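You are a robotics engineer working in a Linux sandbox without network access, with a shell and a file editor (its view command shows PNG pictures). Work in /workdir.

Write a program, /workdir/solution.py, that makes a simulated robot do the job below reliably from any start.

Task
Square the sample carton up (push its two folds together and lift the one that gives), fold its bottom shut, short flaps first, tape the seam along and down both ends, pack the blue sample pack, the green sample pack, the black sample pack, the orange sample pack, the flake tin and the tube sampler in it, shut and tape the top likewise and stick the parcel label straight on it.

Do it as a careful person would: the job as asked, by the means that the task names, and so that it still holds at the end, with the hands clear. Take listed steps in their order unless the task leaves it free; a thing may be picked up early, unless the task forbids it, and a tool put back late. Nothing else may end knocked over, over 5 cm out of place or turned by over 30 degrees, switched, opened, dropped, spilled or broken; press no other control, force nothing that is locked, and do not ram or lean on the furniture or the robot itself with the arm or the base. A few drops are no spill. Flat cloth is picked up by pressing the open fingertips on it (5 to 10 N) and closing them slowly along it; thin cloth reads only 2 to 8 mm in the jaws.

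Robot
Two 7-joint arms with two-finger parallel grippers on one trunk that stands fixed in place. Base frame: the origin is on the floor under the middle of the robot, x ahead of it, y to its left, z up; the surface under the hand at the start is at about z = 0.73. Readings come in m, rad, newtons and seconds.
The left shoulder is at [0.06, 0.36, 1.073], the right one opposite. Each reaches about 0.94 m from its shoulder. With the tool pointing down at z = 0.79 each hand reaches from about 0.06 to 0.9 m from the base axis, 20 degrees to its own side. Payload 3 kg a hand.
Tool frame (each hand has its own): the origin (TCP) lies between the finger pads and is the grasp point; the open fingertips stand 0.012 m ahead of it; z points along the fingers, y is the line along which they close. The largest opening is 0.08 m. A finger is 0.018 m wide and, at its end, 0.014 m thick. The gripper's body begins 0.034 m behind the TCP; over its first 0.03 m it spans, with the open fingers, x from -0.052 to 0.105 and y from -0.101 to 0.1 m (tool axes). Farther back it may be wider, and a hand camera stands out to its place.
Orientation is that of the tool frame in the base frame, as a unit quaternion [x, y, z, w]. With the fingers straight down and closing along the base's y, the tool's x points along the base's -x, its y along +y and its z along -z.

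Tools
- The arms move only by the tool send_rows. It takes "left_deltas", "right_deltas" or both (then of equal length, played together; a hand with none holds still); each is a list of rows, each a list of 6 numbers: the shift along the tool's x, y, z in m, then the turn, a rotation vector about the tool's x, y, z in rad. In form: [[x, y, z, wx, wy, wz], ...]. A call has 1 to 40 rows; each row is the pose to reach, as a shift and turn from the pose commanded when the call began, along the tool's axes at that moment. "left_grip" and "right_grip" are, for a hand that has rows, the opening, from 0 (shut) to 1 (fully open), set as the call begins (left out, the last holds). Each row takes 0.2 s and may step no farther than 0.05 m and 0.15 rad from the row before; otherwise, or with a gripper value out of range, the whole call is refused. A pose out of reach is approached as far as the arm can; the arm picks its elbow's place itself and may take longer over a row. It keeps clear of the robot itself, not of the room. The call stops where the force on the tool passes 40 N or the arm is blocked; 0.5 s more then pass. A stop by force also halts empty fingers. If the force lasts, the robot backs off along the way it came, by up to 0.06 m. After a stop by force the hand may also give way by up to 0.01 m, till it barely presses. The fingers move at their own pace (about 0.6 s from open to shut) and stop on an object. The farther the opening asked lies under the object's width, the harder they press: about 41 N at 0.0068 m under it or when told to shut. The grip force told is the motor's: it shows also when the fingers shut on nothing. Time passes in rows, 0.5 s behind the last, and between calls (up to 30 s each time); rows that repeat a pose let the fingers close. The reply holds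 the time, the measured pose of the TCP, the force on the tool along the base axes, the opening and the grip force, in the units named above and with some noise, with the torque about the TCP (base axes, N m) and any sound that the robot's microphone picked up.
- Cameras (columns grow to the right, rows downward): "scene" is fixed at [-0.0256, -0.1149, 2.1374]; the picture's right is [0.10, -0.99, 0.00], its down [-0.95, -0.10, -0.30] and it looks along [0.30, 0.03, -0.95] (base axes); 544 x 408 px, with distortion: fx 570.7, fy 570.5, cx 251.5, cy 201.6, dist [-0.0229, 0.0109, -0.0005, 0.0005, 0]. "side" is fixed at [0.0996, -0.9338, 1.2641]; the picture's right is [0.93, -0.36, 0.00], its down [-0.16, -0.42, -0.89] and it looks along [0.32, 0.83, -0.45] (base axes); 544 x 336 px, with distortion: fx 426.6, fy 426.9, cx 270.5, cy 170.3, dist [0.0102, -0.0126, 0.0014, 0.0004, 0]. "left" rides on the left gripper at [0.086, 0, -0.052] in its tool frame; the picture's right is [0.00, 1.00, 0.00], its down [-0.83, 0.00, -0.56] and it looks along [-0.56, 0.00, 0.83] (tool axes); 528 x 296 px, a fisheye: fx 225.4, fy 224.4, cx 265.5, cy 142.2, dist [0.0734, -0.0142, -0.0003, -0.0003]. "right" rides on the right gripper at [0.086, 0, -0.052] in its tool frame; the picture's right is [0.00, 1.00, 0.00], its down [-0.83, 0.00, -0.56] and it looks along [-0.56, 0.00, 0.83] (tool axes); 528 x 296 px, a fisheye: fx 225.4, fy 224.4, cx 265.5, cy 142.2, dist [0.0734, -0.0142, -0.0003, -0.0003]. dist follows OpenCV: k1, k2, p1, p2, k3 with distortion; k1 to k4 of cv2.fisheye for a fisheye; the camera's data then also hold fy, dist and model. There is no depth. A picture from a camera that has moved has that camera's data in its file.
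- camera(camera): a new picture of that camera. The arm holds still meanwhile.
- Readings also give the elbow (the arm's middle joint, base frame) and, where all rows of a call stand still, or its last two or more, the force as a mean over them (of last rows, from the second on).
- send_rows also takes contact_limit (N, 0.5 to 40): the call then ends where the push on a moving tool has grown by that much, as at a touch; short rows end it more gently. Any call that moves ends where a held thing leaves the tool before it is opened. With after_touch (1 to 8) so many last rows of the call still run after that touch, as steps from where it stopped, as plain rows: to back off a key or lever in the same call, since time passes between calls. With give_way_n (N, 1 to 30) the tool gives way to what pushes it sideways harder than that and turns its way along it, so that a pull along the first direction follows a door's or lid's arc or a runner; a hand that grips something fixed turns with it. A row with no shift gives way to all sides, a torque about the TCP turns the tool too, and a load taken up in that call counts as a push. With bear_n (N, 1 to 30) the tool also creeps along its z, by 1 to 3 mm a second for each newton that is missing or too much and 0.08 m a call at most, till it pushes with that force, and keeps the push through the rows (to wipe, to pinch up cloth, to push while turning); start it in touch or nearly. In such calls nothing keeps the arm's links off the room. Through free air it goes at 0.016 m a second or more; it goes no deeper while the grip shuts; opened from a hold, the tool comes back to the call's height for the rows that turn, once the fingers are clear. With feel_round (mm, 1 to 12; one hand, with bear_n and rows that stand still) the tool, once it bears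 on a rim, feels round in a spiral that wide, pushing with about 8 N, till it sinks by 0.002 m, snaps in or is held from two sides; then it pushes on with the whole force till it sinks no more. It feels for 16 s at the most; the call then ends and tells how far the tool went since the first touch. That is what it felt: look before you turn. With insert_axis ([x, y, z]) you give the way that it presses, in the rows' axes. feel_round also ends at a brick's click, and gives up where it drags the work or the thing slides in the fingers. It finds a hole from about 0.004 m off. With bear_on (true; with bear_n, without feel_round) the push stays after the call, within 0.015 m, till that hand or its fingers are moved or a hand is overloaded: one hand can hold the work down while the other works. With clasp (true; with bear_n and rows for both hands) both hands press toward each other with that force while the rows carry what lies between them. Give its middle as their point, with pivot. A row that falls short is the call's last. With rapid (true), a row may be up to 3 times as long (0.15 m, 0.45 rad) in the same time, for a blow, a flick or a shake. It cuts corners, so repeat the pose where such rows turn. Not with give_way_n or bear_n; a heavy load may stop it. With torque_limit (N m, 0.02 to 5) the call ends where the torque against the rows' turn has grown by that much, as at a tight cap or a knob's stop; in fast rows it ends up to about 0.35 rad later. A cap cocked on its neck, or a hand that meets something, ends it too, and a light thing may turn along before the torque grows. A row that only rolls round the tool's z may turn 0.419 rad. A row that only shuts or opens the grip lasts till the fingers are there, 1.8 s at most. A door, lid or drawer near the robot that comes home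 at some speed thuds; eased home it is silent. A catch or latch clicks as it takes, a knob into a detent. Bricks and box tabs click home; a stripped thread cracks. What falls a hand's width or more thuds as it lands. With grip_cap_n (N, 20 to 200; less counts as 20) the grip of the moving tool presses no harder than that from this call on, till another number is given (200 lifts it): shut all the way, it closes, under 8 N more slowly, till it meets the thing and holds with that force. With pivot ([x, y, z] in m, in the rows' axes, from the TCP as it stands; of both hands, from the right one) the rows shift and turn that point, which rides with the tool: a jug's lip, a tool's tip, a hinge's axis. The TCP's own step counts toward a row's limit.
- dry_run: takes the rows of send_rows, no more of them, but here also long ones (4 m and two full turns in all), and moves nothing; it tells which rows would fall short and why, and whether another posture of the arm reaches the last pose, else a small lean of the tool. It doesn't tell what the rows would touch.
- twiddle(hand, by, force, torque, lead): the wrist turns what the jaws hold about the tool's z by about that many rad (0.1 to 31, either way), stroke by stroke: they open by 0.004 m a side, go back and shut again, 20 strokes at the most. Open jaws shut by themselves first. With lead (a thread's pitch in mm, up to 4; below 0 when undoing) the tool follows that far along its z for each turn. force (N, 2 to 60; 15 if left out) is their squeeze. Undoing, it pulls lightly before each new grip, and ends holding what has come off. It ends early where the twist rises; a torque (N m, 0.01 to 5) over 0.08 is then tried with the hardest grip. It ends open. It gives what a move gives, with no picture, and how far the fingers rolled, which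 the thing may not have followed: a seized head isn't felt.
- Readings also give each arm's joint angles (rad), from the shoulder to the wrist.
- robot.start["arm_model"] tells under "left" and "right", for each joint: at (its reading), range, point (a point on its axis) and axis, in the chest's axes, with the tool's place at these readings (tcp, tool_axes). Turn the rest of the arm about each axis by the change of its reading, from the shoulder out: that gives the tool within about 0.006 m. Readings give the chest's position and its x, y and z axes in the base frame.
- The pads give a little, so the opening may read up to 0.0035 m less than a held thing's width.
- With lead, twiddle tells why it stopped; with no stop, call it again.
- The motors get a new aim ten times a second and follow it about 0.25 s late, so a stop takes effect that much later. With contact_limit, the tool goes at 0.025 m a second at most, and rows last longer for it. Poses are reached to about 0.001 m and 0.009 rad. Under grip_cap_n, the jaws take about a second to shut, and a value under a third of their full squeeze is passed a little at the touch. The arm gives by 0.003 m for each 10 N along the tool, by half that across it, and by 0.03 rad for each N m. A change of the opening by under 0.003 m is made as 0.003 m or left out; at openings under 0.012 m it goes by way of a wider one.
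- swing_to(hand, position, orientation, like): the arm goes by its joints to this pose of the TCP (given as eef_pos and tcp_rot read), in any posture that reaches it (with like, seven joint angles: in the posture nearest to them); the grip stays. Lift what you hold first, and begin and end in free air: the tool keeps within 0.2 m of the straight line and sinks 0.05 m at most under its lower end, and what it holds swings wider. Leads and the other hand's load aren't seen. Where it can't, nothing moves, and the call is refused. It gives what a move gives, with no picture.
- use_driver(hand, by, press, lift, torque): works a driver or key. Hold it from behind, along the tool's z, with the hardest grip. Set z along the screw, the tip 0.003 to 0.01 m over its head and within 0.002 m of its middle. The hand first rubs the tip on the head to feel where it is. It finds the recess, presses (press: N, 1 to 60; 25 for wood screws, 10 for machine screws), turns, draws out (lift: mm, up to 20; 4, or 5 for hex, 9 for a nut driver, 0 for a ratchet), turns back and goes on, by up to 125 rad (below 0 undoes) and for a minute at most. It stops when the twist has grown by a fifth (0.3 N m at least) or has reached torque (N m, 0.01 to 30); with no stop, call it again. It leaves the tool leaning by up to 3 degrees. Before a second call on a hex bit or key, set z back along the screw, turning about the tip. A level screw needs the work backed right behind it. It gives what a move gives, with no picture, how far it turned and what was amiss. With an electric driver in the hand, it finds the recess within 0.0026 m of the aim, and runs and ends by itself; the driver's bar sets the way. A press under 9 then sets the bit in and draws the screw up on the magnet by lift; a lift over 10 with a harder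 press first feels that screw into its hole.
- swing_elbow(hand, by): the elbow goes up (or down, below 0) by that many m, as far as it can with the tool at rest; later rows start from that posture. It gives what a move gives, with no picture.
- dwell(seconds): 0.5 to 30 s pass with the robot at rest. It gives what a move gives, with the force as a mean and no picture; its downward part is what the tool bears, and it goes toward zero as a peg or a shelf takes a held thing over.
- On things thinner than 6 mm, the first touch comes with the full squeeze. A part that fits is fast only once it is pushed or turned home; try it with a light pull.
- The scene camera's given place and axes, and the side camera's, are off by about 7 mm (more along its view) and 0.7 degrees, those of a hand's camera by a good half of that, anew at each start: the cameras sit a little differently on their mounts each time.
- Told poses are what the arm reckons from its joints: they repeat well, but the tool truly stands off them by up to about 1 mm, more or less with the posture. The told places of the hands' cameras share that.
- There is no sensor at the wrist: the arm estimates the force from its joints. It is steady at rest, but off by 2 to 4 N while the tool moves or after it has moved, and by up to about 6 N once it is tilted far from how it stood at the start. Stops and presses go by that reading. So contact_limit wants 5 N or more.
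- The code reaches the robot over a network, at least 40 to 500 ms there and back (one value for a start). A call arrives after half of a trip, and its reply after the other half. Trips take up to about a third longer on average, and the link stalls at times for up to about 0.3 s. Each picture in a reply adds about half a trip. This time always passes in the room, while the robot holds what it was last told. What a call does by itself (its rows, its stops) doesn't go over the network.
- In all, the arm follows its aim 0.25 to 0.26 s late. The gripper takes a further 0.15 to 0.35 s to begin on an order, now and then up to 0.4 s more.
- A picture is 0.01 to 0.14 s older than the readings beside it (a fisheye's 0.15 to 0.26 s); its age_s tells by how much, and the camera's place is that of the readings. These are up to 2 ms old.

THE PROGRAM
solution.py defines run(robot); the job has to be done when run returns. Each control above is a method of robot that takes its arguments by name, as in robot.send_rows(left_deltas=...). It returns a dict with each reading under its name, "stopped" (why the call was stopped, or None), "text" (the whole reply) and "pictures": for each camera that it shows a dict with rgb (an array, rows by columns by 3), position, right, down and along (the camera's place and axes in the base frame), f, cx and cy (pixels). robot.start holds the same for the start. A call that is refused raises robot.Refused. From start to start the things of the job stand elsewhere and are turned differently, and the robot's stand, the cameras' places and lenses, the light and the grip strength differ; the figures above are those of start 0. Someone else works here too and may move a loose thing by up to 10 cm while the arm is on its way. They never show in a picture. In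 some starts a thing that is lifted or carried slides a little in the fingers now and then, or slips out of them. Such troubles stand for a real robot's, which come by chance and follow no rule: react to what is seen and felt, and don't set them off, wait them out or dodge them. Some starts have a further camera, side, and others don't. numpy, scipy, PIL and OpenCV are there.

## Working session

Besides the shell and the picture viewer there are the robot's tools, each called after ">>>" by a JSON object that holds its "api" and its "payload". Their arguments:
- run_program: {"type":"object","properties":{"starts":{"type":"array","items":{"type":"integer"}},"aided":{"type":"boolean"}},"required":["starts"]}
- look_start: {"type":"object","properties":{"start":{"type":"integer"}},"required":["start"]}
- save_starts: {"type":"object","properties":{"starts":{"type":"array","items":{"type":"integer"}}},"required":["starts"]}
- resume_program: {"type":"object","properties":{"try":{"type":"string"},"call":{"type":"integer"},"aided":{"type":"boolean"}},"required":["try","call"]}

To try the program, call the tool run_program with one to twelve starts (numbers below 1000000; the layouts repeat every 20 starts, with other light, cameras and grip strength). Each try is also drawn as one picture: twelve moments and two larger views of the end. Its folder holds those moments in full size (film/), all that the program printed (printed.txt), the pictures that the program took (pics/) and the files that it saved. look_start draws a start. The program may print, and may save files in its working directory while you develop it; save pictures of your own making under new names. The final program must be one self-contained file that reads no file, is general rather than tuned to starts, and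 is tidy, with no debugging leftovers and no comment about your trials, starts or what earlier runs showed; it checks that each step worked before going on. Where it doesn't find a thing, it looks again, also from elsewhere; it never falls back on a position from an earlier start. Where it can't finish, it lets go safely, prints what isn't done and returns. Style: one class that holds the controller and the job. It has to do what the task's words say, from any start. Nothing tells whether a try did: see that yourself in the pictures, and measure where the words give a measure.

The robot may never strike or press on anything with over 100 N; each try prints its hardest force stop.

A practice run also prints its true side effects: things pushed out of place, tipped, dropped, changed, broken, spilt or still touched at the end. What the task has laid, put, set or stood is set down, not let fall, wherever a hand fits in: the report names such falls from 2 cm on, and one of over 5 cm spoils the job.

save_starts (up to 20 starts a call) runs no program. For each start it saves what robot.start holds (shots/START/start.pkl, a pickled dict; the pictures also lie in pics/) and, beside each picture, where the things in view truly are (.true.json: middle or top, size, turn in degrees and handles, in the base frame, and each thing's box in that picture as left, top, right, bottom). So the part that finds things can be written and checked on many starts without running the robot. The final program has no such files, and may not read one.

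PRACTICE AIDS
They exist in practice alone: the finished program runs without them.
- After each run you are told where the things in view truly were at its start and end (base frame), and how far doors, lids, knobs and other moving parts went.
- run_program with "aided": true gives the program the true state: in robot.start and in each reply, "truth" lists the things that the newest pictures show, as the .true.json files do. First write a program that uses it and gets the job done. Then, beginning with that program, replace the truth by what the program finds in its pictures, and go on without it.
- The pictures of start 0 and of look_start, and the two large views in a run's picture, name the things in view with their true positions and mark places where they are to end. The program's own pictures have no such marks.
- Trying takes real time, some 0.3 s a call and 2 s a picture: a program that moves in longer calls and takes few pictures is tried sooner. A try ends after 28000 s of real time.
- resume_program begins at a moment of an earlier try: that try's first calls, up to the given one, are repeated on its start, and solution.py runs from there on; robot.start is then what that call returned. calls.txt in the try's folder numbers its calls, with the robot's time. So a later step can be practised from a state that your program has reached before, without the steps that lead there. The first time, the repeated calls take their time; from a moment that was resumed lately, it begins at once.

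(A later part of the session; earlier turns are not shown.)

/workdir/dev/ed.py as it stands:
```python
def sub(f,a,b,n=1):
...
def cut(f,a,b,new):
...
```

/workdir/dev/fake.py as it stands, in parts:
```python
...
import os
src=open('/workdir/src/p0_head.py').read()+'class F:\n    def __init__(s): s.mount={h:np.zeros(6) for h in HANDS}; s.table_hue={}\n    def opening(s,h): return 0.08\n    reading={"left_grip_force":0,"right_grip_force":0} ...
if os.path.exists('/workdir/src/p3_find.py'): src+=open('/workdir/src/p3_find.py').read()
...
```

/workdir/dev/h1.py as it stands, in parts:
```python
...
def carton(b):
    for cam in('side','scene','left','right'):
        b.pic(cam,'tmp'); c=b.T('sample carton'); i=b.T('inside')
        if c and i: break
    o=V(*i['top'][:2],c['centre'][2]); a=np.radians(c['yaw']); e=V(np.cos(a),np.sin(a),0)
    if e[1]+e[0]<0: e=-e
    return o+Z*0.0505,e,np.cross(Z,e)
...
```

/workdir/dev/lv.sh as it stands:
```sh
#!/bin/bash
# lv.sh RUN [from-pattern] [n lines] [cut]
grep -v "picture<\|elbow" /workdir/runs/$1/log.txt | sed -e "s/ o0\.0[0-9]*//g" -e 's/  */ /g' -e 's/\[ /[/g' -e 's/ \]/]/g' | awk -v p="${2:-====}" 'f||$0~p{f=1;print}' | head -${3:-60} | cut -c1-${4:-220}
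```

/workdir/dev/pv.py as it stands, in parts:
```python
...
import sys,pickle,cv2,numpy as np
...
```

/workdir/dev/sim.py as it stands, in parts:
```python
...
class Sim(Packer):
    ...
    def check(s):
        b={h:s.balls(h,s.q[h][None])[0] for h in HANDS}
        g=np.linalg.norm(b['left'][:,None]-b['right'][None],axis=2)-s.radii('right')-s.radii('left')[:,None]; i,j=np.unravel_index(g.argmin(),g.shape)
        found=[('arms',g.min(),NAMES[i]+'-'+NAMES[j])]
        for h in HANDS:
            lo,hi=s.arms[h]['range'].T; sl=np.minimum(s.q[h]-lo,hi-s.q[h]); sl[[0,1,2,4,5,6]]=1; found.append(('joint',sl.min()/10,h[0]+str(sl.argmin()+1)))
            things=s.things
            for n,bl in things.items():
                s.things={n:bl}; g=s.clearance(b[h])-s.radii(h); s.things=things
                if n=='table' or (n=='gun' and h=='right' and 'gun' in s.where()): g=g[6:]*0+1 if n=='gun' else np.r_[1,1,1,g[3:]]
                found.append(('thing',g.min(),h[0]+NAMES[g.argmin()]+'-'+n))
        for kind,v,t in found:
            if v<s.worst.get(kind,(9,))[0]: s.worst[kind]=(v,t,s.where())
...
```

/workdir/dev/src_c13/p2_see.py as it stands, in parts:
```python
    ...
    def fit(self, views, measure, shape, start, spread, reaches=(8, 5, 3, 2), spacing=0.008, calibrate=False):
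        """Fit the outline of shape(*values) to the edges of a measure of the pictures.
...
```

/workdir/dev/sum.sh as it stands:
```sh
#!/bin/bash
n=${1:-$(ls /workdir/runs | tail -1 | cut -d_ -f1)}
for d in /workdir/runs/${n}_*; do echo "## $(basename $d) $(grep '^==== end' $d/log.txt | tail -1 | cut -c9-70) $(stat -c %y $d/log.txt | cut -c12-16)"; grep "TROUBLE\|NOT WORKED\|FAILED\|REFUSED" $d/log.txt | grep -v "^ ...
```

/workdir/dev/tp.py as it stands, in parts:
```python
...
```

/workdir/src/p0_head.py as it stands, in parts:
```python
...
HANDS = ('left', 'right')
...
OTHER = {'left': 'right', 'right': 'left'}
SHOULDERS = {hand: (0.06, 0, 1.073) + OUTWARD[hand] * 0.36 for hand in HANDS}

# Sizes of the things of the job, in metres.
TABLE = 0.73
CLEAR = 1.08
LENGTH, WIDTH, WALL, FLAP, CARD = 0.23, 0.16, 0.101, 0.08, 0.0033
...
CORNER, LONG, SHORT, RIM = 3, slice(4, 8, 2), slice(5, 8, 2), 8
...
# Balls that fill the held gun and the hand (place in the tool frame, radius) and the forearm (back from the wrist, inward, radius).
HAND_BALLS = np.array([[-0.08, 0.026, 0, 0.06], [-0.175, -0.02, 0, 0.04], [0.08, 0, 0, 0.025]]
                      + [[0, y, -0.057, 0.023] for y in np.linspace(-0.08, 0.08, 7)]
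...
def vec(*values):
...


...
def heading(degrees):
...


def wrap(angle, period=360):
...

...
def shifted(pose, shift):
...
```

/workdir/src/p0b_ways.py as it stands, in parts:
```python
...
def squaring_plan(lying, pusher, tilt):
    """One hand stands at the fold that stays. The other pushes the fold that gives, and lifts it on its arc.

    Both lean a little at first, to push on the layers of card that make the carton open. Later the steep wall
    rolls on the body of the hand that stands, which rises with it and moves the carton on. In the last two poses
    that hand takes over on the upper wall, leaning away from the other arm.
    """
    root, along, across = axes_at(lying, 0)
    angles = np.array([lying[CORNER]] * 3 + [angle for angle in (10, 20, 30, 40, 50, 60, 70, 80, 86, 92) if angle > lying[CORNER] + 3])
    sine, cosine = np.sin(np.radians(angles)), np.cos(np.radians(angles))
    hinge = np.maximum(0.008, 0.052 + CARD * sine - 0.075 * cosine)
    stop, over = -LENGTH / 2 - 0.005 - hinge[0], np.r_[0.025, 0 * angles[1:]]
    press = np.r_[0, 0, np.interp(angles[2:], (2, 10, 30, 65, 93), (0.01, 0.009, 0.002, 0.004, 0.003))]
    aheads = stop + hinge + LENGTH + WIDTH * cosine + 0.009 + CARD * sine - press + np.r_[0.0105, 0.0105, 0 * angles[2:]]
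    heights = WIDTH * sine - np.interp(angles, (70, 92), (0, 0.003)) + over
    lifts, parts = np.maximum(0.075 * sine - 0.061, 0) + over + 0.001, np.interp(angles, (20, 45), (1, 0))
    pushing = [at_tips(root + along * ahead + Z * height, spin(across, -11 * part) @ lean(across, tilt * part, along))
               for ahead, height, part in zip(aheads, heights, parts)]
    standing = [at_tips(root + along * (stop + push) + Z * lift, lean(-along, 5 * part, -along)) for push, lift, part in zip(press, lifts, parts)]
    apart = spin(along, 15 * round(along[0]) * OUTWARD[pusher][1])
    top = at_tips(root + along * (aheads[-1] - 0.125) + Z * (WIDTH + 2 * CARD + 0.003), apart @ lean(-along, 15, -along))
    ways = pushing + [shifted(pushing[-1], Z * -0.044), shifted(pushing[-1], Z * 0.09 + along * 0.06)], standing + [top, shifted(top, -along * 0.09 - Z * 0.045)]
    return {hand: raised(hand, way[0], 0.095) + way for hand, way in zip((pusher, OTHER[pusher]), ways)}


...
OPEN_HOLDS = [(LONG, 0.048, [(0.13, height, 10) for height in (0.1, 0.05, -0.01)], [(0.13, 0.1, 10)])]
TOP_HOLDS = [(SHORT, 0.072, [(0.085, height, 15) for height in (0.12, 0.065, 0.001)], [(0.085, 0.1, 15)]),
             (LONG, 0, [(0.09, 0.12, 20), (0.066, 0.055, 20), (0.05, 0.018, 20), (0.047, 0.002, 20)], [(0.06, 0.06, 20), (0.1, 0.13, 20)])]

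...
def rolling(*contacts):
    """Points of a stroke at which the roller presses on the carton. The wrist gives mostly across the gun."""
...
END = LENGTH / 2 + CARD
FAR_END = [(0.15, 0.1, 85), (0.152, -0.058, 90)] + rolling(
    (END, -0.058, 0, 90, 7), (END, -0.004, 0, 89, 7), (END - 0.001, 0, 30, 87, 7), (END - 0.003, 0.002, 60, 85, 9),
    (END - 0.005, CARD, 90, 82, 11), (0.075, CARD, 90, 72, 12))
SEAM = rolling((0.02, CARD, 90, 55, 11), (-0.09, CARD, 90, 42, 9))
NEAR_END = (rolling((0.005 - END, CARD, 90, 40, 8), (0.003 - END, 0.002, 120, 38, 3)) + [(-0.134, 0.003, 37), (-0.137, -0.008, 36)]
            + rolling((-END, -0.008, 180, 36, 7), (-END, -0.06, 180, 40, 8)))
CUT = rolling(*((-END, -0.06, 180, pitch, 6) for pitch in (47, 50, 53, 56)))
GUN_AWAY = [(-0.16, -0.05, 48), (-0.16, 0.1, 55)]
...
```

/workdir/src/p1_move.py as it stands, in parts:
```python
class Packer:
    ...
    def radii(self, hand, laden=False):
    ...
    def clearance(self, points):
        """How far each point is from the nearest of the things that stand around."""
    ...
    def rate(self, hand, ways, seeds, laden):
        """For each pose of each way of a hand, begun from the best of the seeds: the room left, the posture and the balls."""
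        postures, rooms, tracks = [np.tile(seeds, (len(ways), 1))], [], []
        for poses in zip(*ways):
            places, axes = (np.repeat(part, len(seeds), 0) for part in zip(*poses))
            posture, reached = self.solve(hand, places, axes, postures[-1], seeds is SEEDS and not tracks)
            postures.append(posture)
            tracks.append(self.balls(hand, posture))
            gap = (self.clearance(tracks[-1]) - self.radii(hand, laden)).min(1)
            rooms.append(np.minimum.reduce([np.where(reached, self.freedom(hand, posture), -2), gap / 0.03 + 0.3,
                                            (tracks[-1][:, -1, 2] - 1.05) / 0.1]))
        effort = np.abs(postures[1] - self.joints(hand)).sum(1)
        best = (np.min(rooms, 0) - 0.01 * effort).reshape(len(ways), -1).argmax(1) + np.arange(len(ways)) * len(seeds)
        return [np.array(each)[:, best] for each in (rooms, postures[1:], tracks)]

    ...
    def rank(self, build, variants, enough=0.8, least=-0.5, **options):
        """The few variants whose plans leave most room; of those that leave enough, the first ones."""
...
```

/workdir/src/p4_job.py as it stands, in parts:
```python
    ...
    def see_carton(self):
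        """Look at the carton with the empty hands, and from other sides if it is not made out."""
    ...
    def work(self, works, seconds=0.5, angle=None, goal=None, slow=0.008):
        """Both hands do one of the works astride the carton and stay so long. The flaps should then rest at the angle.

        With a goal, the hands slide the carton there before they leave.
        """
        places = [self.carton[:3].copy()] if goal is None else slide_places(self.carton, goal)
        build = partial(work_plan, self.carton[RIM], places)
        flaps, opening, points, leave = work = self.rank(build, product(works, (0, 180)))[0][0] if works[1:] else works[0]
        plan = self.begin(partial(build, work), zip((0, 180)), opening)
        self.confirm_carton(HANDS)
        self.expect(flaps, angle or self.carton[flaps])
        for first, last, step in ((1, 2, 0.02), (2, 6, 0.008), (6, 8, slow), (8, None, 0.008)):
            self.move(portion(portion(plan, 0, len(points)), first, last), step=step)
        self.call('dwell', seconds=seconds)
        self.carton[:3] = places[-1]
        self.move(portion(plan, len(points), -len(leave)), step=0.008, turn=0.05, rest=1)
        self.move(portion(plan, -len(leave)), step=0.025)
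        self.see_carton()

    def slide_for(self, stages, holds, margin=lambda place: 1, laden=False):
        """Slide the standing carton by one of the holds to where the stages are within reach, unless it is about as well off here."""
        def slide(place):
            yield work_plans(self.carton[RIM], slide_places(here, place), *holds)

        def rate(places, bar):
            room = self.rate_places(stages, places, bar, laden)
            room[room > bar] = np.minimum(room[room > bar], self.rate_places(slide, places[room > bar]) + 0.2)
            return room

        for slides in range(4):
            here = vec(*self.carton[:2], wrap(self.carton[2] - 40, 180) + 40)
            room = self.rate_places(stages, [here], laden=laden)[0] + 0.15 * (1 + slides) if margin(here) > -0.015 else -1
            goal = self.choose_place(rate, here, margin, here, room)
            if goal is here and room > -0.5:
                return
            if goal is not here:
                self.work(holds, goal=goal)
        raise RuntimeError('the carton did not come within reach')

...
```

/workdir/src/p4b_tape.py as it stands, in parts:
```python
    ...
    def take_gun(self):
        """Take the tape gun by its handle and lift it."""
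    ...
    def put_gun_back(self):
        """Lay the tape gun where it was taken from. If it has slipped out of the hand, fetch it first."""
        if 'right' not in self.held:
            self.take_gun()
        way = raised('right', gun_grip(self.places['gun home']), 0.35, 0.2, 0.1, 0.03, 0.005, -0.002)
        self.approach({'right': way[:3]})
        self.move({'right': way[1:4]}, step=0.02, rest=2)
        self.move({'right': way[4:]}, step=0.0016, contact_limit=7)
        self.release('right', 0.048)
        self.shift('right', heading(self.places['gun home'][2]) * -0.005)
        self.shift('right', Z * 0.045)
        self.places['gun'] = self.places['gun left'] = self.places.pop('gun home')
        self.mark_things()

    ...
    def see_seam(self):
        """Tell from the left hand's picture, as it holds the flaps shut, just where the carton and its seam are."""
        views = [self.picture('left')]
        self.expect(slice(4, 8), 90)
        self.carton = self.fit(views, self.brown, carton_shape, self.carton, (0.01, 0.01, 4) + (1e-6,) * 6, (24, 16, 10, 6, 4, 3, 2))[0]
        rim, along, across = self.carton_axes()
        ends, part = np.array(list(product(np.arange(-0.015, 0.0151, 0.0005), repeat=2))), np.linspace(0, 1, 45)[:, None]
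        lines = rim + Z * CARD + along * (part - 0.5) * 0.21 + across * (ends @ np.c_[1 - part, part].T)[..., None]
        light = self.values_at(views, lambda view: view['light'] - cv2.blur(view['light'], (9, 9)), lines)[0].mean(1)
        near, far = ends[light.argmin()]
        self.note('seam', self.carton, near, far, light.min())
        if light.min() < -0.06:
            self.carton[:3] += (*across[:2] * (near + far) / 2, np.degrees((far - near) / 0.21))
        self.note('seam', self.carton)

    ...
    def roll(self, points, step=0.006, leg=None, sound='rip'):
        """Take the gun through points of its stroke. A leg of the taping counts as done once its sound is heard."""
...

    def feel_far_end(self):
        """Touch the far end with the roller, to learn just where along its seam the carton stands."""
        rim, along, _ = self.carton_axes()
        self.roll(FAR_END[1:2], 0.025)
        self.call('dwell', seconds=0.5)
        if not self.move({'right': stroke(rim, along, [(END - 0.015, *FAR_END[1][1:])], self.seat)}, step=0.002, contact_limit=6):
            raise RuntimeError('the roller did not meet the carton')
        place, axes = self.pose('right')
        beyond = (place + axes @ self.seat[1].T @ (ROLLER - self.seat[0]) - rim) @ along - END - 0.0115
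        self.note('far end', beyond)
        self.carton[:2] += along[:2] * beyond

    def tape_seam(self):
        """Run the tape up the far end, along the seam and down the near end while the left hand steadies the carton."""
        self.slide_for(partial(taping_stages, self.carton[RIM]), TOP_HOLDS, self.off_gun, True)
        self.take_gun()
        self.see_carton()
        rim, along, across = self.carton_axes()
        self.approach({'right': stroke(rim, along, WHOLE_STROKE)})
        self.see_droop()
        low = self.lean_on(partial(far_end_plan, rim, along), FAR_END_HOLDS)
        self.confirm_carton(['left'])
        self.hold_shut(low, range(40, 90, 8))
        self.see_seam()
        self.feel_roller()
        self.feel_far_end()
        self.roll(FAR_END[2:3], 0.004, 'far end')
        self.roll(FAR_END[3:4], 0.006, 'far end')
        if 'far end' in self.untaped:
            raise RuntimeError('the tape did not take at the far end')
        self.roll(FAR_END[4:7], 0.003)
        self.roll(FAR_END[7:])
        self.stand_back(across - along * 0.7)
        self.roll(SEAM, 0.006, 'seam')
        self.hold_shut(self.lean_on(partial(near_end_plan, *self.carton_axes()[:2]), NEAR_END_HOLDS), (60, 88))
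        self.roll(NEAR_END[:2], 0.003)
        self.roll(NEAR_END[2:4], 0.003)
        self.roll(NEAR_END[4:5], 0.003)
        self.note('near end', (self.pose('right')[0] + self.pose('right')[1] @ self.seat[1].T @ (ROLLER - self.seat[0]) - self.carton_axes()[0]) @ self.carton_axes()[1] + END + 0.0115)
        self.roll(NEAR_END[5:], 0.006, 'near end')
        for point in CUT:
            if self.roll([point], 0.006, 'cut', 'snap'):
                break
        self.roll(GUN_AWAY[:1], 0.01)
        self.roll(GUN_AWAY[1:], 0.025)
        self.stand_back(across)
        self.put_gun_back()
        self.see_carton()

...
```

```bash
cd /workdir; dev/sum.sh 080 | cut -c1-140 | head -70; grep "^#" runs/080_start58/log.txt | grep -A6 -m1 "bear<square_up" | sed 's/  */ /g' | cut -c1-200
```

```text
## 080_start40  6 taping the bottom False call 335 cpu 14.788 07:13
TROUBLE taping the bottom stopped in row 21 (right hand): the force on the tool passed its limit at 40 N
NOT WORKED taping the bottom
TROUBLE taping the bottom stopped in row 6 (right hand): the held thing left the tool
NOT WORKED taping the bottom
TROUBLE taping the bottom a pose was out of reach
NOT WORKED taping the bottom
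NOT WORKED taping the bottom
## 080_start41  6 taping the bottom False call 375 cpu 22.986 07:18
TROUBLE taping the bottom the roller did not meet the carton
NOT WORKED taping the bottom
NOT WORKED taping the bottom
NOT WORKED taping the bottom
NOT WORKED taping the bottom
## 080_start42  6 taping the bottom False call 450 cpu 26.626 07:24
TROUBLE taping the bottom a pose was out of reach
NOT WORKED taping the bottom
NOT WORKED taping the bottom
NOT WORKED taping the bottom
NOT WORKED taping the bottom
## 080_start43  10 packing the blue sample pack False call 442 cpu 13.803 07:16
TROUBLE packing the blue sample pack the blue sample pack could not be taken
NOT WORKED packing the blue sample pack
TROUBLE packing the blue sample pack the blue sample pack could not be taken
NOT WORKED packing the blue sample pack
TROUBLE packing the blue sample pack the blue sample pack could not be taken
NOT WORKED packing the blue sample pack
TROUBLE packing the blue sample pack the blue sample pack could not be taken
## 080_start44  17 taping the top False call 652 cpu 22.464 07:37
TROUBLE taping the top the roller did not meet the carton
NOT WORKED taping the top
NOT WORKED taping the top
TROUBLE taping the top the roller did not meet the carton
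NOT WORKED taping the top
NOT WORKED taping the top
## 080_start45  6 taping the bottom False call 318 cpu 34.91 07:11
NOT WORKED taping the bottom
TROUBLE taping the bottom the roller did not meet the carton
NOT WORKED taping the bottom
TROUBLE taping the bottom the tape gun was not found
NOT WORKED taping the bottom
TROUBLE taping the bottom the tape gun was not found
NOT WORKED taping the bottom
## 080_start49  17 taping the top False call 512 cpu 9.289 07:26
TROUBLE squaring the carton up stopped in row 3 (right hand): the force on the tool passed its limit at 40 N
NOT WORKED squaring the carton up
TROUBLE packing the green sample pack stopped in row 4 (left hand): the held thing left the tool
NOT WORKED packing the green sample pack
TROUBLE taping the top it is out of reach
NOT WORKED taping the top
TROUBLE taping the top it is out of reach
## 080_start50  6 taping the bottom False call 318 cpu 13.182 07:13
TROUBLE squaring the carton up stopped in row 3 (right hand): the force on the tool passed its limit at 40 N
NOT WORKED squaring the carton up
TROUBLE taping the bottom the roller did not meet the carton
NOT WORKED taping the bottom
NOT WORKED taping the bottom
NOT WORKED taping the bottom
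## 080_start53  6 taping the bottom False call 340 cpu 16.156 07:14
NOT WORKED taping the bottom
TROUBLE taping the bottom the roller did not meet the carton
NOT WORKED taping the bottom
TROUBLE taping the bottom the roller did not meet the carton
NOT WORKED taping the bottom
NOT WORKED taping the bottom
## 080_start57  20 putting the tape gun back True call 632 cpu 0.125 07:29
TROUBLE taping the bottom the carton did not come within reach
NOT WORKED taping the bottom
TROUBLE taping the bottom the carton did not come within reach
NOT WORKED taping the bottom
#29 54s bear<square_up l p[0.5672 0.2228 0.756 ] F[ 3.1 12. -1.6] o0.0640 r p[ 0.5687 -0.0713 0.8582] F[-5.4 -8.2 25.2] o0.0000 
#30 56s square_up l p[0.5665 0.2304 0.7869] F[ 0.6 1.4 -3.2] o0.0640 r p[ 0.5684 -0.0692 0.858 ] F[-3.3 -2.9 23.3] o0.0000 
#31 59s square_up l p[0.5682 0.0576 0.9405] F[ 1.2 -0.2 -0.7] o0.0640 stopped in row 9 (right hand): the force on the tool passed its limit at 40 N (the readings are from after the stop); the commande
#32 62s back_off<back_off l p[0.5673 0.0688 1.0148] F[ 0.2 -0.7 -3.1] o0.0790 
#33 65s back_off<back_off r p[ 0.5672 -0.0776 0.9255] F[1.7 1. 0.1] o0.0150 
#34 66s glide<rise<park l p[0.5674 0.0684 1.0805] F[ 1.3 -0.2 -2.7] o0.0790 
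#35 69s glide<park<back_off l p[0.4202 0.5001 1.0996] F[ 0.2 -1.8 -1.4] o0.0790 
```

```bash
cd /workdir; grep -h "passed its limit" runs/07[6-9]*/log.txt runs/080*/log.txt | grep "^#" | awk '{print $3}' | sort | uniq -c | sort -rn
```

```text
     12 square_up
      6 take_gun<tape_seam
      5 close_on_gun<take_gun<tape_seam
      4 bear<square_up
      3 turn_over
      3 close_on_gun<take_gun<<module>
      2 overbend<square_up
      2 glide<begin<lean_on
      2 drag<make_room<square_up
      1 work<slide_for<tape_seam
      1 take_goods<pack
      1 put_gun_back<tape_seam
      1 put_gun_back<back_off<back_off
```

```bash
cd /workdir; cp -r src dev/src_080; cat > /tmp/e1.py <<'EOF'
exec(open('/workdir/dev/ed.py').read())
sub('p0_head.py',"[0.08, 0, 0, 0.025]]","[0.1, 0, 0, 0.02]]")
sub('p1_move.py',"""            gap = (self.clearance(tracks[-1]) - self.radii(hand, laden)).min(1)
""","""            gaps = self.clearance(tracks[-1])
            gaps[:, :3] = np.minimum(gaps[:, :3], np.linalg.norm((tracks[-1][:, :3] - SHOULDERS[hand])[..., :2], axis=2) - SHOULDER_GIRTH)
            gap = (gaps - self.radii(hand, laden)).min(1)
""")
sub('p0_head.py',"""for hand in HANDS}

# Sizes""","""for hand in HANDS}
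SHOULDER_GIRTH = 0.135

# Sizes""")
sub('p0b_ways.py',"shifted(pushing[-1], Z * -0.044)","shifted(pushing[-1], Z * -0.047)")
sub('p0b_ways.py',"""[(0.085, height, 15) for height in (0.12, 0.065, 0.001)], [(0.085, 0.1, 15)]),
             (LONG, 0, [(0.09, 0.12, 20), (0.066, 0.055, 20), (0.05, 0.018, 20), (0.047, 0.002, 20)], [(0.06, 0.06, 20), (0.1, 0.13, 20)])]""",
"""[(0.085, height, 15) for height in (0.12, 0.065, 0.009, 0.006, 0.004, 0.002)], [(0.085, 0.1, 15)]),
             (LONG, 0.08, [(0.09, 0.12, 20), (0.068, 0.055, 20), (0.054, 0.018, 20), *((0.051, height, 20) for height in (0.008, 0.005, 0.003))],
              [(0.06, 0.06, 20), (0.1, 0.13, 20)])]""")
sub('p4_job.py',"self.rank(build, product(works, (0, 180)))[0][0]","self.rank(build, product(works, (0, 180)), 0.3)[0][0]")
sub('p4_job.py',"""            here = vec(*self.carton[:2], wrap(self.carton[2] - 40, 180) + 40)
""","""            self.carton[2] = wrap(self.carton[2] - 40, 180) + 40
            here = self.carton[:3].copy()
""")
sub('p4b_tape.py',"""        self.carton = self.fit(views, self.brown, carton_shape, self.carton, (0.01, 0.01, 4) + (1e-6,) * 6, (24, 16, 10, 6, 4, 3, 2))[0]
""","")
sub('p4b_tape.py',"just where the carton and its seam are","just where the seam runs")
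cut('p4b_tape.py',"    def feel_far_end(self):","    def tape_seam(self):",'''    def roll_on_wall(self, points, leg):
        """Come up to an end wall, press on it and roll along it. Till the tape is heard to run, go again a little deeper."""
        for _ in range(3):
            self.roll(points[:1], 0.012)
            self.roll(points[1:2], 0.004)
            if self.roll(points[2:], 0.006, leg):
                return
            self.roll([(points[0][0], *points[-1][1:])])
            self.carton[:2] -= heading(self.carton[2])[:2] * np.sign(points[0][0]) * 0.004
        raise RuntimeError(f'the tape did not take at the {leg}')

''')
sub('p4b_tape.py',"""        self.take_gun()
        self.see_carton()
""","""        self.take_gun()
""")
cut('p4b_tape.py',"        self.feel_far_end()\n","        self.roll(FAR_END[4:7], 0.003)","        self.roll_on_wall(FAR_END[1:4], 'far end')\n")
cut('p4b_tape.py',"        self.roll(NEAR_END[:2], 0.003)\n","        for point in CUT:","""        self.roll(NEAR_END[:4], 0.003)
        self.roll_on_wall(NEAR_END[3:], 'near end')
""")
sub('p0b_ways.py',"""    (END, -0.058, 0, 90, 7), (END, -0.004, 0, 89, 7), (END - 0.001, 0, 30, 87, 7), (END - 0.003, 0.002, 60, 85, 9),
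    (END - 0.005, CARD, 90, 82, 11), (0.075, CARD, 90, 72, 12))
SEAM = rolling((0.02, CARD, 90, 55, 11), (-0.09, CARD, 90, 42, 9))
NEAR_END = (rolling((0.005 - END, CARD, 90, 40, 8), (0.003 - END, 0.002, 120, 38, 3)) + [(-0.134, 0.003, 37), (-0.137, -0.008, 36)]
            + rolling((-END, -0.008, 180, 36, 7), (-END, -0.06, 180, 40, 8)))""",
"""    (END, -0.058, 0, 90, 9), (END, -0.004, 0, 89, 9), (END - 0.001, 0, 30, 87, 8), (END - 0.003, 0.002, 60, 85, 10),
    (END - 0.005, CARD, 90, 82, 12), (0.075, CARD, 90, 72, 14))
SEAM = rolling((0.02, CARD, 90, 55, 14), (-0.09, CARD, 90, 42, 13))
NEAR_END = (rolling((0.005 - END, CARD, 90, 40, 11), (0.003 - END, 0.002, 120, 38, 4)) + [(-0.134, 0.003, 37), (-0.137, -0.008, 36)]
            + rolling((-END, -0.008, 180, 36, 10), (-END, -0.06, 180, 40, 11)))""")
sub('p0b_ways.py',"(-END, -0.06, 180, pitch, 6)","(-END, -0.06, 180, pitch, 8)")
EOF
python3 /tmp/e1.py; cat dev/ed.py; python3 dev/tp.py 080 | cut -c1-210 | head -50
```

```text
def sub(f,a,b,n=1):
    f='/workdir/src/'+f+('' if f.endswith('.py') else '.py'); s=open(f).read(); assert s.count(a)>=1,(f,a); open(f,'w').write(s.replace(a,b) if n==0 else s.replace(a,b,n))
def cut(f,a,b,new):
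    f='/workdir/src/'+f+('' if f.endswith('.py') else '.py'); s=open(f).read(); i=s.index(a); j=s.index(b,i+1) if b else len(s); open(f,'w').write(s[:i]+new+s[j:])

start40 #140 g38: +10 -29 -96 -63RR +6R +20RR | +47RRR +33 +117S! +172o79! +68o67! +72o67! +49 +82 +81 +102 +121o42! +30! | TR NOT 
start40 #209 g38: +27 +25 -3 -92 -50RR -1R -8R | -67RRRRRR -47R +125o36R! +162o04! +59o88! +77o73! +91o26S +107o29! +40! | TR NOT TR NOT 
start40 #298 g38: +17 -6 -86 -72RR +22R +33RR | +6RRRRR +24 +115! +169o76S! +63o64! +56o64! +57 +82 +97 +78o26 +141o36! +16! | NOT 
start41 #151 g25: -23 -114o44 TR NOT 
start41 #208 g25: -28 -74o27 -110o35 -84o37R -67o35R -32R | -37RRRR -6 -8 +18o33S! -8o31 -20o31 -17o31 -12o29 -6 -5 -18 -15 | NOT 
start41 #273 g25: -26 -73 -100o27 -87o27R -64o25R -54RR | -41RRRRR -40 -24 +37o39! -19o37! -14o35 -21o31 -8o29 +35o29 +29o33 -16o25 -26S | NOT 
start41 #337 g25: -23 -64 -97o31 -82o31R -69o29R -37RR | -42RRRRR -44R +32o37! -15o31! -4o29 -14o27 -21o27 -24o27 +18o27 +41o29 -16o25 -13S | NOT 
start42 #192 g36: +4 -29 -119 -95RR -51R -30R | -97RRRRRR -89R +25R! TR NOT 
start42 #274 g36: -9 -41 -117 -94RR -79R -15R | -81RRRRRR -80R +99o38R! +93o90! +28o74! +11o64! +2o56 +1o38 +7o38 +0o38 +99o48S! +6o48! | NOT 
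start42 #349 g36: -4 -49 -124 -108o24RR -33o24R -22RR | -22RRRRR -7 +16 +111o46! +20o38! +9o30 +6o30 +15o30 +48o28 +66o28 +60o24S! +5! | NOT 
start42 #412 g36: -5 -9 -103 -78RR -52R -36R | -107RRRRRR -87R +99o40R! +53o46! +5o36! +1o36 +29o36 +65o36 +81o36 +100o36 -1o24 -4S! | NOT 
start43 #143 g34: +22 -32 -81o26 -59o26RR -23o24R -2RR | +3RRRRR -0 +28 +33 +60 +74SR +62S +29 +36 | 
start44 #152 g23: +43 -19 -44o30 -22o30R +13o27RR +16RR | +21RRRRR +37 +47 +47 +55 +85SR +69S +54 +54 | 
start44 #429 g23: +48 -49o37 TR NOT 
start44 #479 g23: +42 -2o30RR -49o38R -15o39SRR +21o38R +20o27R | +20RRRRR +46 +91o25! +121o76S! +56o76! +50o76 +45o76 +53o76 +54o76 +53o76 +52o76 +46o74 | NOT 
start44 #549 g23: +41 -44o31RR TR NOT 
start44 #615 g23: +37 +11o26R -52o33 -16o34SRR +26o31R +25R | +21RRRRRR +21 +55 +62 +58 +45 +47 +56 +79S +55 +58 | NOT 
start45 #172 g22: +9 +7 -29 -75o30 -50o30R -39o30R -22RRR | -19RRRRR +13 +68o37! +97o91S! +20o82! +23o78 +8o69 +13o62 +13o62 +12o56 +53o56! +21o53 | NOT 
start45 #237 g22: -1 -67o27 TR NOT TR NOT TR NOT 
start49 #159 g45: -27 -47 -146 -149RR -66R -59RR | -121RRRRR -112R -29R -23 +59R +56R +48S -16 -5 | TR NOT TR 
start50 #161 g27: -9 -95o37 TR NOT 
start50 #217 g27: -19 -67o32 -103o42 -93o42RR -49o41R -42RR | -28RRRR +24 +4 +7S +24 -4 -11 -7 -10 -4 +19 -6 | NOT 
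start50 #282 g27: -22 -61o31 -97o37 -88o37RR -60o37R -34R | -80RRRRRR -65R -4 -4 +7 +4 -5 +7 +13 +12 +19 +11S | NOT 
start53 #140 g22: +1 -33 -51o28 -46o31R -43o28R +9RR | -18RRRRR -16R +9 +13 +45 +39 +34 +44S +27 +13 | NOT 
start53 #205 g22: +4 -69o41 TR NOT 
start53 #262 g22: +15 -68o34 TR NOT 
start53 #307 g21: +12 -16 -65o28 -48o28R -15o24 -7RRR | -36RRRRR -22R +25R +40 +73o24 +64o24 +50o24S +30o24 +23o24 | NOT TR NOT TR NOT 
start57 #264 g39: +7 -46 -116 -90RR -26R -16RR | -24RRRRR -25R +19R +21 +81R +67R +50S +19 +25 | 
start57 #551 g39: +11 -29R -110 -109SRR -23R -1RR | -36RRRRR -41 +26R +12 +98R +102RSR +94S +20 +16 | 
start58 #159 g38: -6 -37 -117o24 -97o24RR -14R -27RR | -52RRRRR -49R +8R +6 +72R +85R +76S +16 -5 | 
start68 #140 g37: +1 -53 -108 -71RR -32R -20RR | -22RRRRRR -21 +13 +14 +65R +44R +53S +13 +1 | TR NOT TR 
```

```bash
cd /workdir; time python3 dev/sim.py -p -s 6-6 0 1 2 5 8 4 2>&1 | cut -c1-400
```

```text
## 0 ok cpu 20 slides 1
  6: place [ 0.409 -0.041 40.   ] 0.37; place-slide; rank 0.07 free_gun<take_gun<tape_seam; joint 1 r4 close_on_gun<take_gun<tape_seam; thing -6 rh0-feeder put_gun_back<tape_seam
## 1 ok cpu 18 slides 1
  6: place [ 0.408 -0.025 40.   ] 0.57; place-slide
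## 2 ok cpu 23 slides 1
  6: LOW place [ 0.394 -0.03  50.   ] 0.21; place-slide; rank 0.24 work<work<slide_for; rank 0.24 begin<work<work; place [ 0.394 -0.03  50.   ] 0.36; rank 0.16 free_gun<take_gun<tape_seam; rank 0.19 lean_on<tape_seam; arms 1 h13-g0 stand_back<tape_seam; thing -5 rh0-feeder put_gun_back<tape_seam
## 5 ok cpu 29 slides 1
  6: LOW place [ 0.428 -0.075 30.   ] 0.20; place-slide; place [ 0.428 -0.075 30.   ] 0.48; rank 0.20 free_gun<take_gun<tape_seam; rank 0.23 lean_on<tape_seam; thing -2 rh16-leaflet roll<roll_on_wall<tape_seam
## 8 ok cpu 20 slides 1
  6: place [ 0.432 -0.014 40.   ] 0.62; place-slide; rank 0.12 free_gun<take_gun<tape_seam
## 4 ok cpu 31 slides 1
  6: place [ 0.435 -0.032 40.   ] 0.62; place-slide; arms -11 h16-a5 roll<roll_on_wall<tape_seam
real	1m19.977s
user	2m20.020s
sys	0m0.649s
```

```bash
cd /workdir; python3 - <<'EOF'
s=open('dev/sim.py').read()
s=s.replace("""        for kind,v,t in found:""","""        found.append(('thing',(np.linalg.norm((b['right'][:3]-SHOULDERS['right'])[:,:2],axis=1)-SHOULDER_GIRTH-s.radii('right')[:3]).min(),'own shoulder'))
        for kind,v,t in found:""")
open('dev/sim.py','w').write(s)
EOF
dev/lv.sh 080_start43 "==== 10" 46 200; echo; grep -n "TROUBLE" runs/080_start58/log.txt | cut -c1-160
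```

```text
==== 10 packing the blue sample pack
places 198 [0.5026 -0.0264 10.] 0.62
rank (0,) [0.6993 -1.191]
#224 540s glide<approach<begin l p[0.4581 0.1476 0.9462] F[-0.9 -1.5 0.] r p[0.5476 -0.0996 0.9467] F[1.4 -2.4 -1.] 
carton [0.5032 0.0235 20.0373 90.1626 -61.402 -53.6442 -60.5958 -55.1327 0.104] 0.676
carton [0.5046 0.0234 20.0233 91.1616 -61.1315 -52.5782 -60.9082 -56.2072 0.104] 0.653
#227 542s work<slide_for<pack l p[0.4579 0.1476 0.8958] F[-1.6 -0.8 0.1] r p[0.5484 -0.1008 0.8954] F[-0.5 -2.9 -0.2] 
#228 545s work<slide_for<pack l p[0.4577 0.1474 0.8377] F[-0.6 -1.6 6.] r p[0.5487 -0.1004 0.8372] F[-1.1 -3.3 4.6] 
 T bT=-102 fT=-102
#229 546s work<slide_for<pack 
#230 549s work<slide_for<pack l p[0.4793 0.1042 0.8371] F[-1.8 1.1 4.4] r p[0.5255 -0.1562 0.8371] F[2. 0.5 2.4] 
 T fT=-103 c=[0.488,0.057,0.782],10.0,90 in=[0.502,-0.023,0.738]
#231 551s work<slide_for<pack l p[0.4795 0.1036 0.9455] F[0.3 -0.3 -1.3] r p[0.5255 -0.1568 0.9452] F[0.9 -2.6 -1.4] 
 T bT=-60 fT=-60 c=[0.487,0.056,0.782],10.0,90 in=[0.502,-0.024,0.738]
rank (120,) [1. 1. 1. -1.4969]
#232 553s glide<approach<begin l p[0.4388 0.0827 1.0513] F[-0.6 -0.2 -1.2] r p[0.4397 -0.1374 1.0514] F[1.6 0.1 -1.1] 
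carton [0.5034 -0.0261 9.9189 90.0767 -62.0503 -59.2355 -63.6307 -57.4323 0.104] 0.8
carton [0.4965 -0.0007 22.7726 77.39 -46.5228 -54.0052 -67.2593 -58.1284 0.104] 0.328 [0.5034 -0.0261 9.9163 90.079 -62.0592 -59.2277 -63.6231 -57.4286 0.104] 0.797
places 198 [0.5034 -0.0261 9.9189] 1.3
rank (110,) [1. 1. 1.]
#235 556s glide<rise<park r p[0.4392 -0.1366 1.0806] F[1.6 -4.7 -1.] 
#236 558s glide<park<approach r p[0.4192 -0.4999 1.1012] F[1.6 -3. -1.7] 
#238 562s glide<approach<begin l p[0.4857 0.2852 0.971] F[-1. 0.5 1.1] 
tube sampler [0.5524 0.376 177.5224] 1.01 1.0 0.221
flake tin [0.405 0.3831 -3.4949] 0.71 0.741 0.914
orange sample pack [0.6086 0.2523 87.2608] 0.752 0.736 0.362
black sample pack [0.5218 0.2564 86.5192] 0.911 0.818 0.493
green sample pack [0.4344 0.2586 87.9894] 0.827 0.881 0.409
blue sample pack [0.3451 0.2656 87.3718] 1.036 0.8 0.505
rank ('left', 0) [0.3956 0.4214 0.7244 0.9996]
#240 565s glide<approach<take_goods l p[0.3454 0.2627 0.8922] F[0.6 1.6 -0.4] 
blue sample pack [0.3481 0.2635 87.1352] 1.011 0.597 0.541
#242 568s take_goods<pack l p[0.3478 0.2592 0.7951] F[-0.3 0.9 -1.] 
#243 570s take_goods<pack l p[0.3475 0.2589 0.7788] F[0.1 1. 0.] stopped in row 6 (left hand): the force on the tool changed by as much as was asked; the commanded pose now lies on the row's line, as 
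#244 572s squeeze<take_goods<pack l p[0.3474 0.2592 0.7788] F[0.4 0.9 0.6] 
#245 573s take_goods<pack l p[0.3478 0.26 0.8629] F[-0.5 0.9 -0.4] 
rank ('left', 0) [0.4291 0.4222 0.7219 1.]
#246 575s glide<approach<take_goods l p[0.3481 0.2595 0.8926] F[-0.2 1.1 -0.1] 
blue sample pack [0.3611 0.2897 85.0016] 1.063 0.516 0.548
rank ('left', 0) [0.4026 0.4094 0.8248 0.0077]
#248 577s glide<approach<take_goods l p[0.3604 0.2857 0.8935] F[-0.2 0.1 0.9] 
blue sample pack [0.3614 0.2897 85.1434] 1.046 0.677 0.547
#250 579s take_goods<pack l p[0.3619 0.2859 0.7951] F[-0.2 0.6 0.6] 
#251 581s take_goods<pack l p[0.3626 0.2861 0.7786] F[-1.7 0.5 0.4] stopped in row 6 (left hand): the force on the tool changed by as much as was asked; the commanded pose now lies on the row's line, 
#252 584s squeeze<take_goods<pack l p[0.3627 0.286 0.7786] F[-1.4 0.6 0.3] 
#253 585s take_goods<pack l p[0.3607 0.2857 0.8627] F[-0.1 2.3 -0.7] 

66:TROUBLE squaring the carton up stopped in row 9 (right hand): the force on the tool passed its limit at 40 N (the readings are from after the stop); the comm
539:TROUBLE packing the blue sample pack stopped in row 3 (left hand): the held thing left the tool; the commanded pose is now the measured one
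612:TROUBLE packing the blue sample pack the blue sample pack could not be taken
688:TROUBLE packing the blue sample pack the blue sample pack could not be taken
```

```bash
cd /workdir; grep -c "held thing left" runs/07[5-9]*/log.txt runs/080*/log.txt | grep -v ":0"; for r in 080_start49 080_start58 080_start68; do echo == $r; grep -v "^rank\|^carton\|picture<" runs/$r/log.txt | grep -B3 -A16 -m1 "take_goods.*held thing left" | sed 's/  */ /g' | cut -c1-150 | grep -v "back_off\|glide\|elbow"; done
```

```text
runs/078_start10/log.txt:2
runs/078_start17/log.txt:2
runs/080_start40/log.txt:2
runs/080_start44/log.txt:1
runs/080_start49/log.txt:2
runs/080_start58/log.txt:2
runs/080_start68/log.txt:2
== 080_start49
== 080_start58
== 080_start68
```

```bash
cd /workdir; ls runs/080_start58 | head -8; ls runs/080_start58/pics | tail -4;  grep -v "^rank\|^carton\|picture<" runs/080_start58/log.txt | sed -n '/held thing left/,$p' | grep "pack \|tin \|sampler \|stopped" | sed 's/  */ /g' | cut -c1-130 | head -24
```

```text
calls.txt
film
film.png
ik.pkl
log.txt
pics
printed.txt
shot002.pkl
418_left.json
418_left.png
424_left.json
424_left.png
#275 608s glide<approach<over_stack l p[0.4915 0.2028 0.9835] F[ 0.7 1.2 -1.1] o0.0522 heard: thud / stopped in row 3 (left hand):
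TROUBLE packing the blue sample pack stopped in row 3 (left hand): the held thing left the tool; the commanded pose is now the mea
blue sample pack [ 0.583 -0.0125 15. ] 0.016 0 0.0
blue sample pack [ 0.4838 0.2589 96.1151] 0.895 1.0 0.487
blue sample pack [ 0.4874 0.259 95.4437] 1.102 0.661 0.572
#292 638s take_goods<pack l p[0.4878 0.2552 0.795 ] F[ 1. 0.5 -0.7] o0.0740 
#293 640s take_goods<pack l p[0.4891 0.255 0.7785] F[ 0.1 -0.1 1.6] o0.0740 stopped in row 6 (left hand): the force on the tool ch
#294 642s squeeze<take_goods<pack l p[0.4892 0.255 0.7785] F[ 0. -0.1 1.8] o0.0740 
#295 643s take_goods<pack l p[0.4872 0.2556 0.8624] F[ 0.5 -0.2 -0.3] o0.0740 
blue sample pack [ 0.4876 0.2589 95.5085] 1.082 0.677 0.576
#298 646s take_goods<pack l p[0.4883 0.2544 0.7952] F[ 1.8 -0.7 -1. ] o0.0740 
#299 648s take_goods<pack l p[0.4882 0.2544 0.7785] F[ 0.5 -2.5 -0.3] o0.0740 stopped in row 6 (left hand): the force on the tool 
#300 650s squeeze<take_goods<pack l p[0.4882 0.2544 0.7785] F[ 0.6 -2.6 -0.2] o0.0740 
#301 651s take_goods<pack l p[0.4878 0.2548 0.8629] F[ 0.3 -0.4 -2.6] o0.0740 
blue sample pack [ 0.4873 0.259 95.5428] 1.07 0.677 0.582
#304 655s take_goods<pack l p[0.4881 0.2549 0.7955] F[-0.3 0.9 -1.1] o0.0740 
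#305 657s take_goods<pack l p[0.4882 0.2548 0.7782] F[-0.8 -1.5 0.1] o0.0740 stopped in row 6 (left hand): the force on the tool c
#306 659s squeeze<take_goods<pack l p[0.4882 0.2549 0.7784] F[-0.6 -1.7 -0.5] o0.0740 
#307 660s take_goods<pack l p[0.4875 0.2554 0.8628] F[ 2.5 -0.5 -0.9] o0.0740 
blue sample pack [ 0.4875 0.2588 95.5622] 1.099 0.661 0.579
#310 664s take_goods<pack l p[0.4884 0.2548 0.7952] F[ 0.5 0.8 -1.3] o0.0740 
#311 666s take_goods<pack l p[0.4883 0.2541 0.7784] F[ 0.7 0.1 -0.5] o0.0740 stopped in row 5 (left hand): the force on the tool c
#312 667s squeeze<take_goods<pack l p[0.4884 0.2542 0.7785] F[ 0.7 -0.1 -0.5] o0.0740 
#313 669s take_goods<pack l p[0.4878 0.2556 0.8633] F[-0.1 -1.2 -0.3] o0.0740 
```

```bash
cd /workdir; for r in 080_start49 080_start68 078_start17 080_start58; do echo == $r; grep -v "^rank\|^carton\|picture<\|elbow" runs/$r/log.txt | grep -B3 -A22 -m1 "held thing left" | sed 's/  */ /g' | cut -c1-120 | grep -v "back_off\|^#.*glide<approach<begin\|places\|park" | head -14; done; python3 dev/pv.py a 1.3 080_start58:291 080_start43:249 2>&1 | tail -1
```

```text
== 080_start49
#320 708s squeeze<grip_gently<take_goods l p[0.6071 0.2479 0.7631] F[ 0.6 -0.3 0.4] o0.0549 
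#321 710s take_goods<pack l p[0.6069 0.2481 0.7851] F[ 1.1 0.3 -0.2] o0.0549 
#322 712s take_goods<pack l p[0.6063 0.2476 0.9832] F[1.3 0. 0.3] o0.0549 
#323 714s glide<approach<over_stack l p[0.5989 0.1722 0.9826] F[0.9 0.2 0.3] o0.0521 heard: thud / stopped in row 4 (lef
TROUBLE packing the green sample pack stopped in row 4 (left hand): the held thing left the tool; the commanded pose is 
#334 738s glide<approach<over_stack l p[ 0.576 -0.0437 0.9827] F[1.4 0.9 0.4] o0.0801 
green sample pack [ 0.5886 -0.0974 -1.4953] 0.22 0.276 0.0
NOT WORKED packing the green sample pack
green sample pack [ 0.6023 0.2167 77.5893] 0.796 0.904 0.437
#338 745s glide<approach<take_goods l p[0.6018 0.2126 0.8932] F[1.3 0. 1.5] o0.0801 
green sample pack [ 0.6029 0.2173 75.6755] 0.889 0.774 0.504
#340 748s take_goods<pack l p[0.6025 0.2134 0.7951] F[0.6 0.6 0.4] o0.0739 
#341 750s take_goods<pack l p[0.6022 0.2132 0.7634] F[0. 1.5 1.1] o0.0739 
 T c=[0.655,-0.06,0.782],-90.0,90 in=[0.573,-0.059,0.738]
== 080_start68
#299 632s squeeze<grip_gently<take_goods l p[0.5101 0.2178 0.7627] F[2.1 0.6 0.4] o0.0547 
#300 633s take_goods<pack l p[0.5098 0.2177 0.7845] F[ 2.9 1.8 -2.1] o0.0547 
#301 635s take_goods<pack l p[0.5089 0.2173 0.9832] F[ 1.2 0.3 -1.7] o0.0547 
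#302 637s glide<approach<over_stack l p[0.4477 0.0744 0.9824] F[ 1.8 1.1 -1.8] o0.0522 heard: thud / stopped in row 5 (l
TROUBLE packing the orange sample pack stopped in row 5 (left hand): the held thing left the tool; the commanded pose is
#313 656s glide<approach<over_stack l p[ 0.3889 -0.0616 0.9825] F[ 1.3 1.1 -0.2] o0.0799 
orange sample pack [ 0.4411 -0.0665 83.0191] 0.359 0.703 0.0
NOT WORKED packing the orange sample pack
orange sample pack [ 0.4544 0.1261 76.7784] 0.869 0.7 0.51
#317 662s glide<approach<take_goods l p[0.4529 0.1212 0.8817] F[1. 2.7 1.1] o0.0799 
orange sample pack [ 0.4565 0.1303 80.756 ] 0.853 0.849 0.509
#319 664s take_goods<pack l p[0.4565 0.1266 0.7853] F[3.4 1.5 2. ] o0.0742 
 T fT=-114 c=[0.417,0.018,0.782],-10.0,86 in=[0.402,-0.065,0.743]
#320 666s take_goods<pack l p[0.4563 0.1275 0.7521] F[2. 0.4 2.4] o0.0742 
== 078_start17
#319 661s squeeze<grip_gently<take_goods l p[0.5105 0.2822 0.7633] F[ 0.7 -1.7 2. ] o0.0560 
#320 664s squeeze<grip_gently<take_goods l p[0.5105 0.2822 0.7632] F[ 0.8 -1.7 1.9] o0.0551 
#321 665s take_goods<pack l p[0.5104 0.2811 0.7852] F[ 1.7 -2.1 -0.5] o0.0551 
#322 667s take_goods<pack l p[0.5115 0.2813 0.9493] F[-0.5 -2.4 1.5] o0.0520 heard: thud / stopped in row 7 (left hand):
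TROUBLE packing the blue sample pack stopped in row 7 (left hand): the held thing left the tool; the commanded pose is n
FAILED SystemExit('too many troubles')
==== end 10 packing the blue sample pack False call 322 cpu 1.964
== 080_start58
#272 603s squeeze<grip_gently<take_goods l p[0.4694 0.2915 0.763 ] F[0.9 1.1 0.4] o0.0548 
#273 604s take_goods<pack l p[0.4691 0.2919 0.7858] F[ 2.9 -0.6 -3.8] o0.0548 
#274 606s take_goods<pack l p[0.4693 0.2917 0.9831] F[ 0.9 0.9 -2.3] o0.0548 
#275 608s glide<approach<over_stack l p[0.4915 0.2028 0.9835] F[ 0.7 1.2 -1.1] o0.0522 heard: thud / stopped in row 3 (l
TROUBLE packing the blue sample pack stopped in row 3 (left hand): the held thing left the tool; the commanded pose is n
#286 629s glide<approach<over_stack l p[0.5382 0.0167 0.9837] F[ 1.2 1.2 -0.1] o0.0800 
blue sample pack [ 0.583 -0.0125 15. ] 0.016 0 0.0
NOT WORKED packing the blue sample pack
blue sample pack [ 0.4838 0.2589 96.1151] 0.895 1.0 0.487
#290 636s glide<approach<take_goods l p[0.4837 0.2553 0.8936] F[ 0.4 -0.1 0. ] o0.0800 
blue sample pack [ 0.4874 0.259 95.4437] 1.102 0.661 0.572
#292 638s take_goods<pack l p[0.4878 0.2552 0.795 ] F[ 1. 0.5 -0.7] o0.0740 
#293 640s take_goods<pack l p[0.4891 0.255 0.7785] F[ 0.1 -0.1 1.6] o0.0740 stopped in row 6 (left hand): the force on t
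#294 642s squeeze<take_goods<pack l p[0.4892 0.255 0.7785] F[ 0. -0.1 1.8] o0.0740 
```

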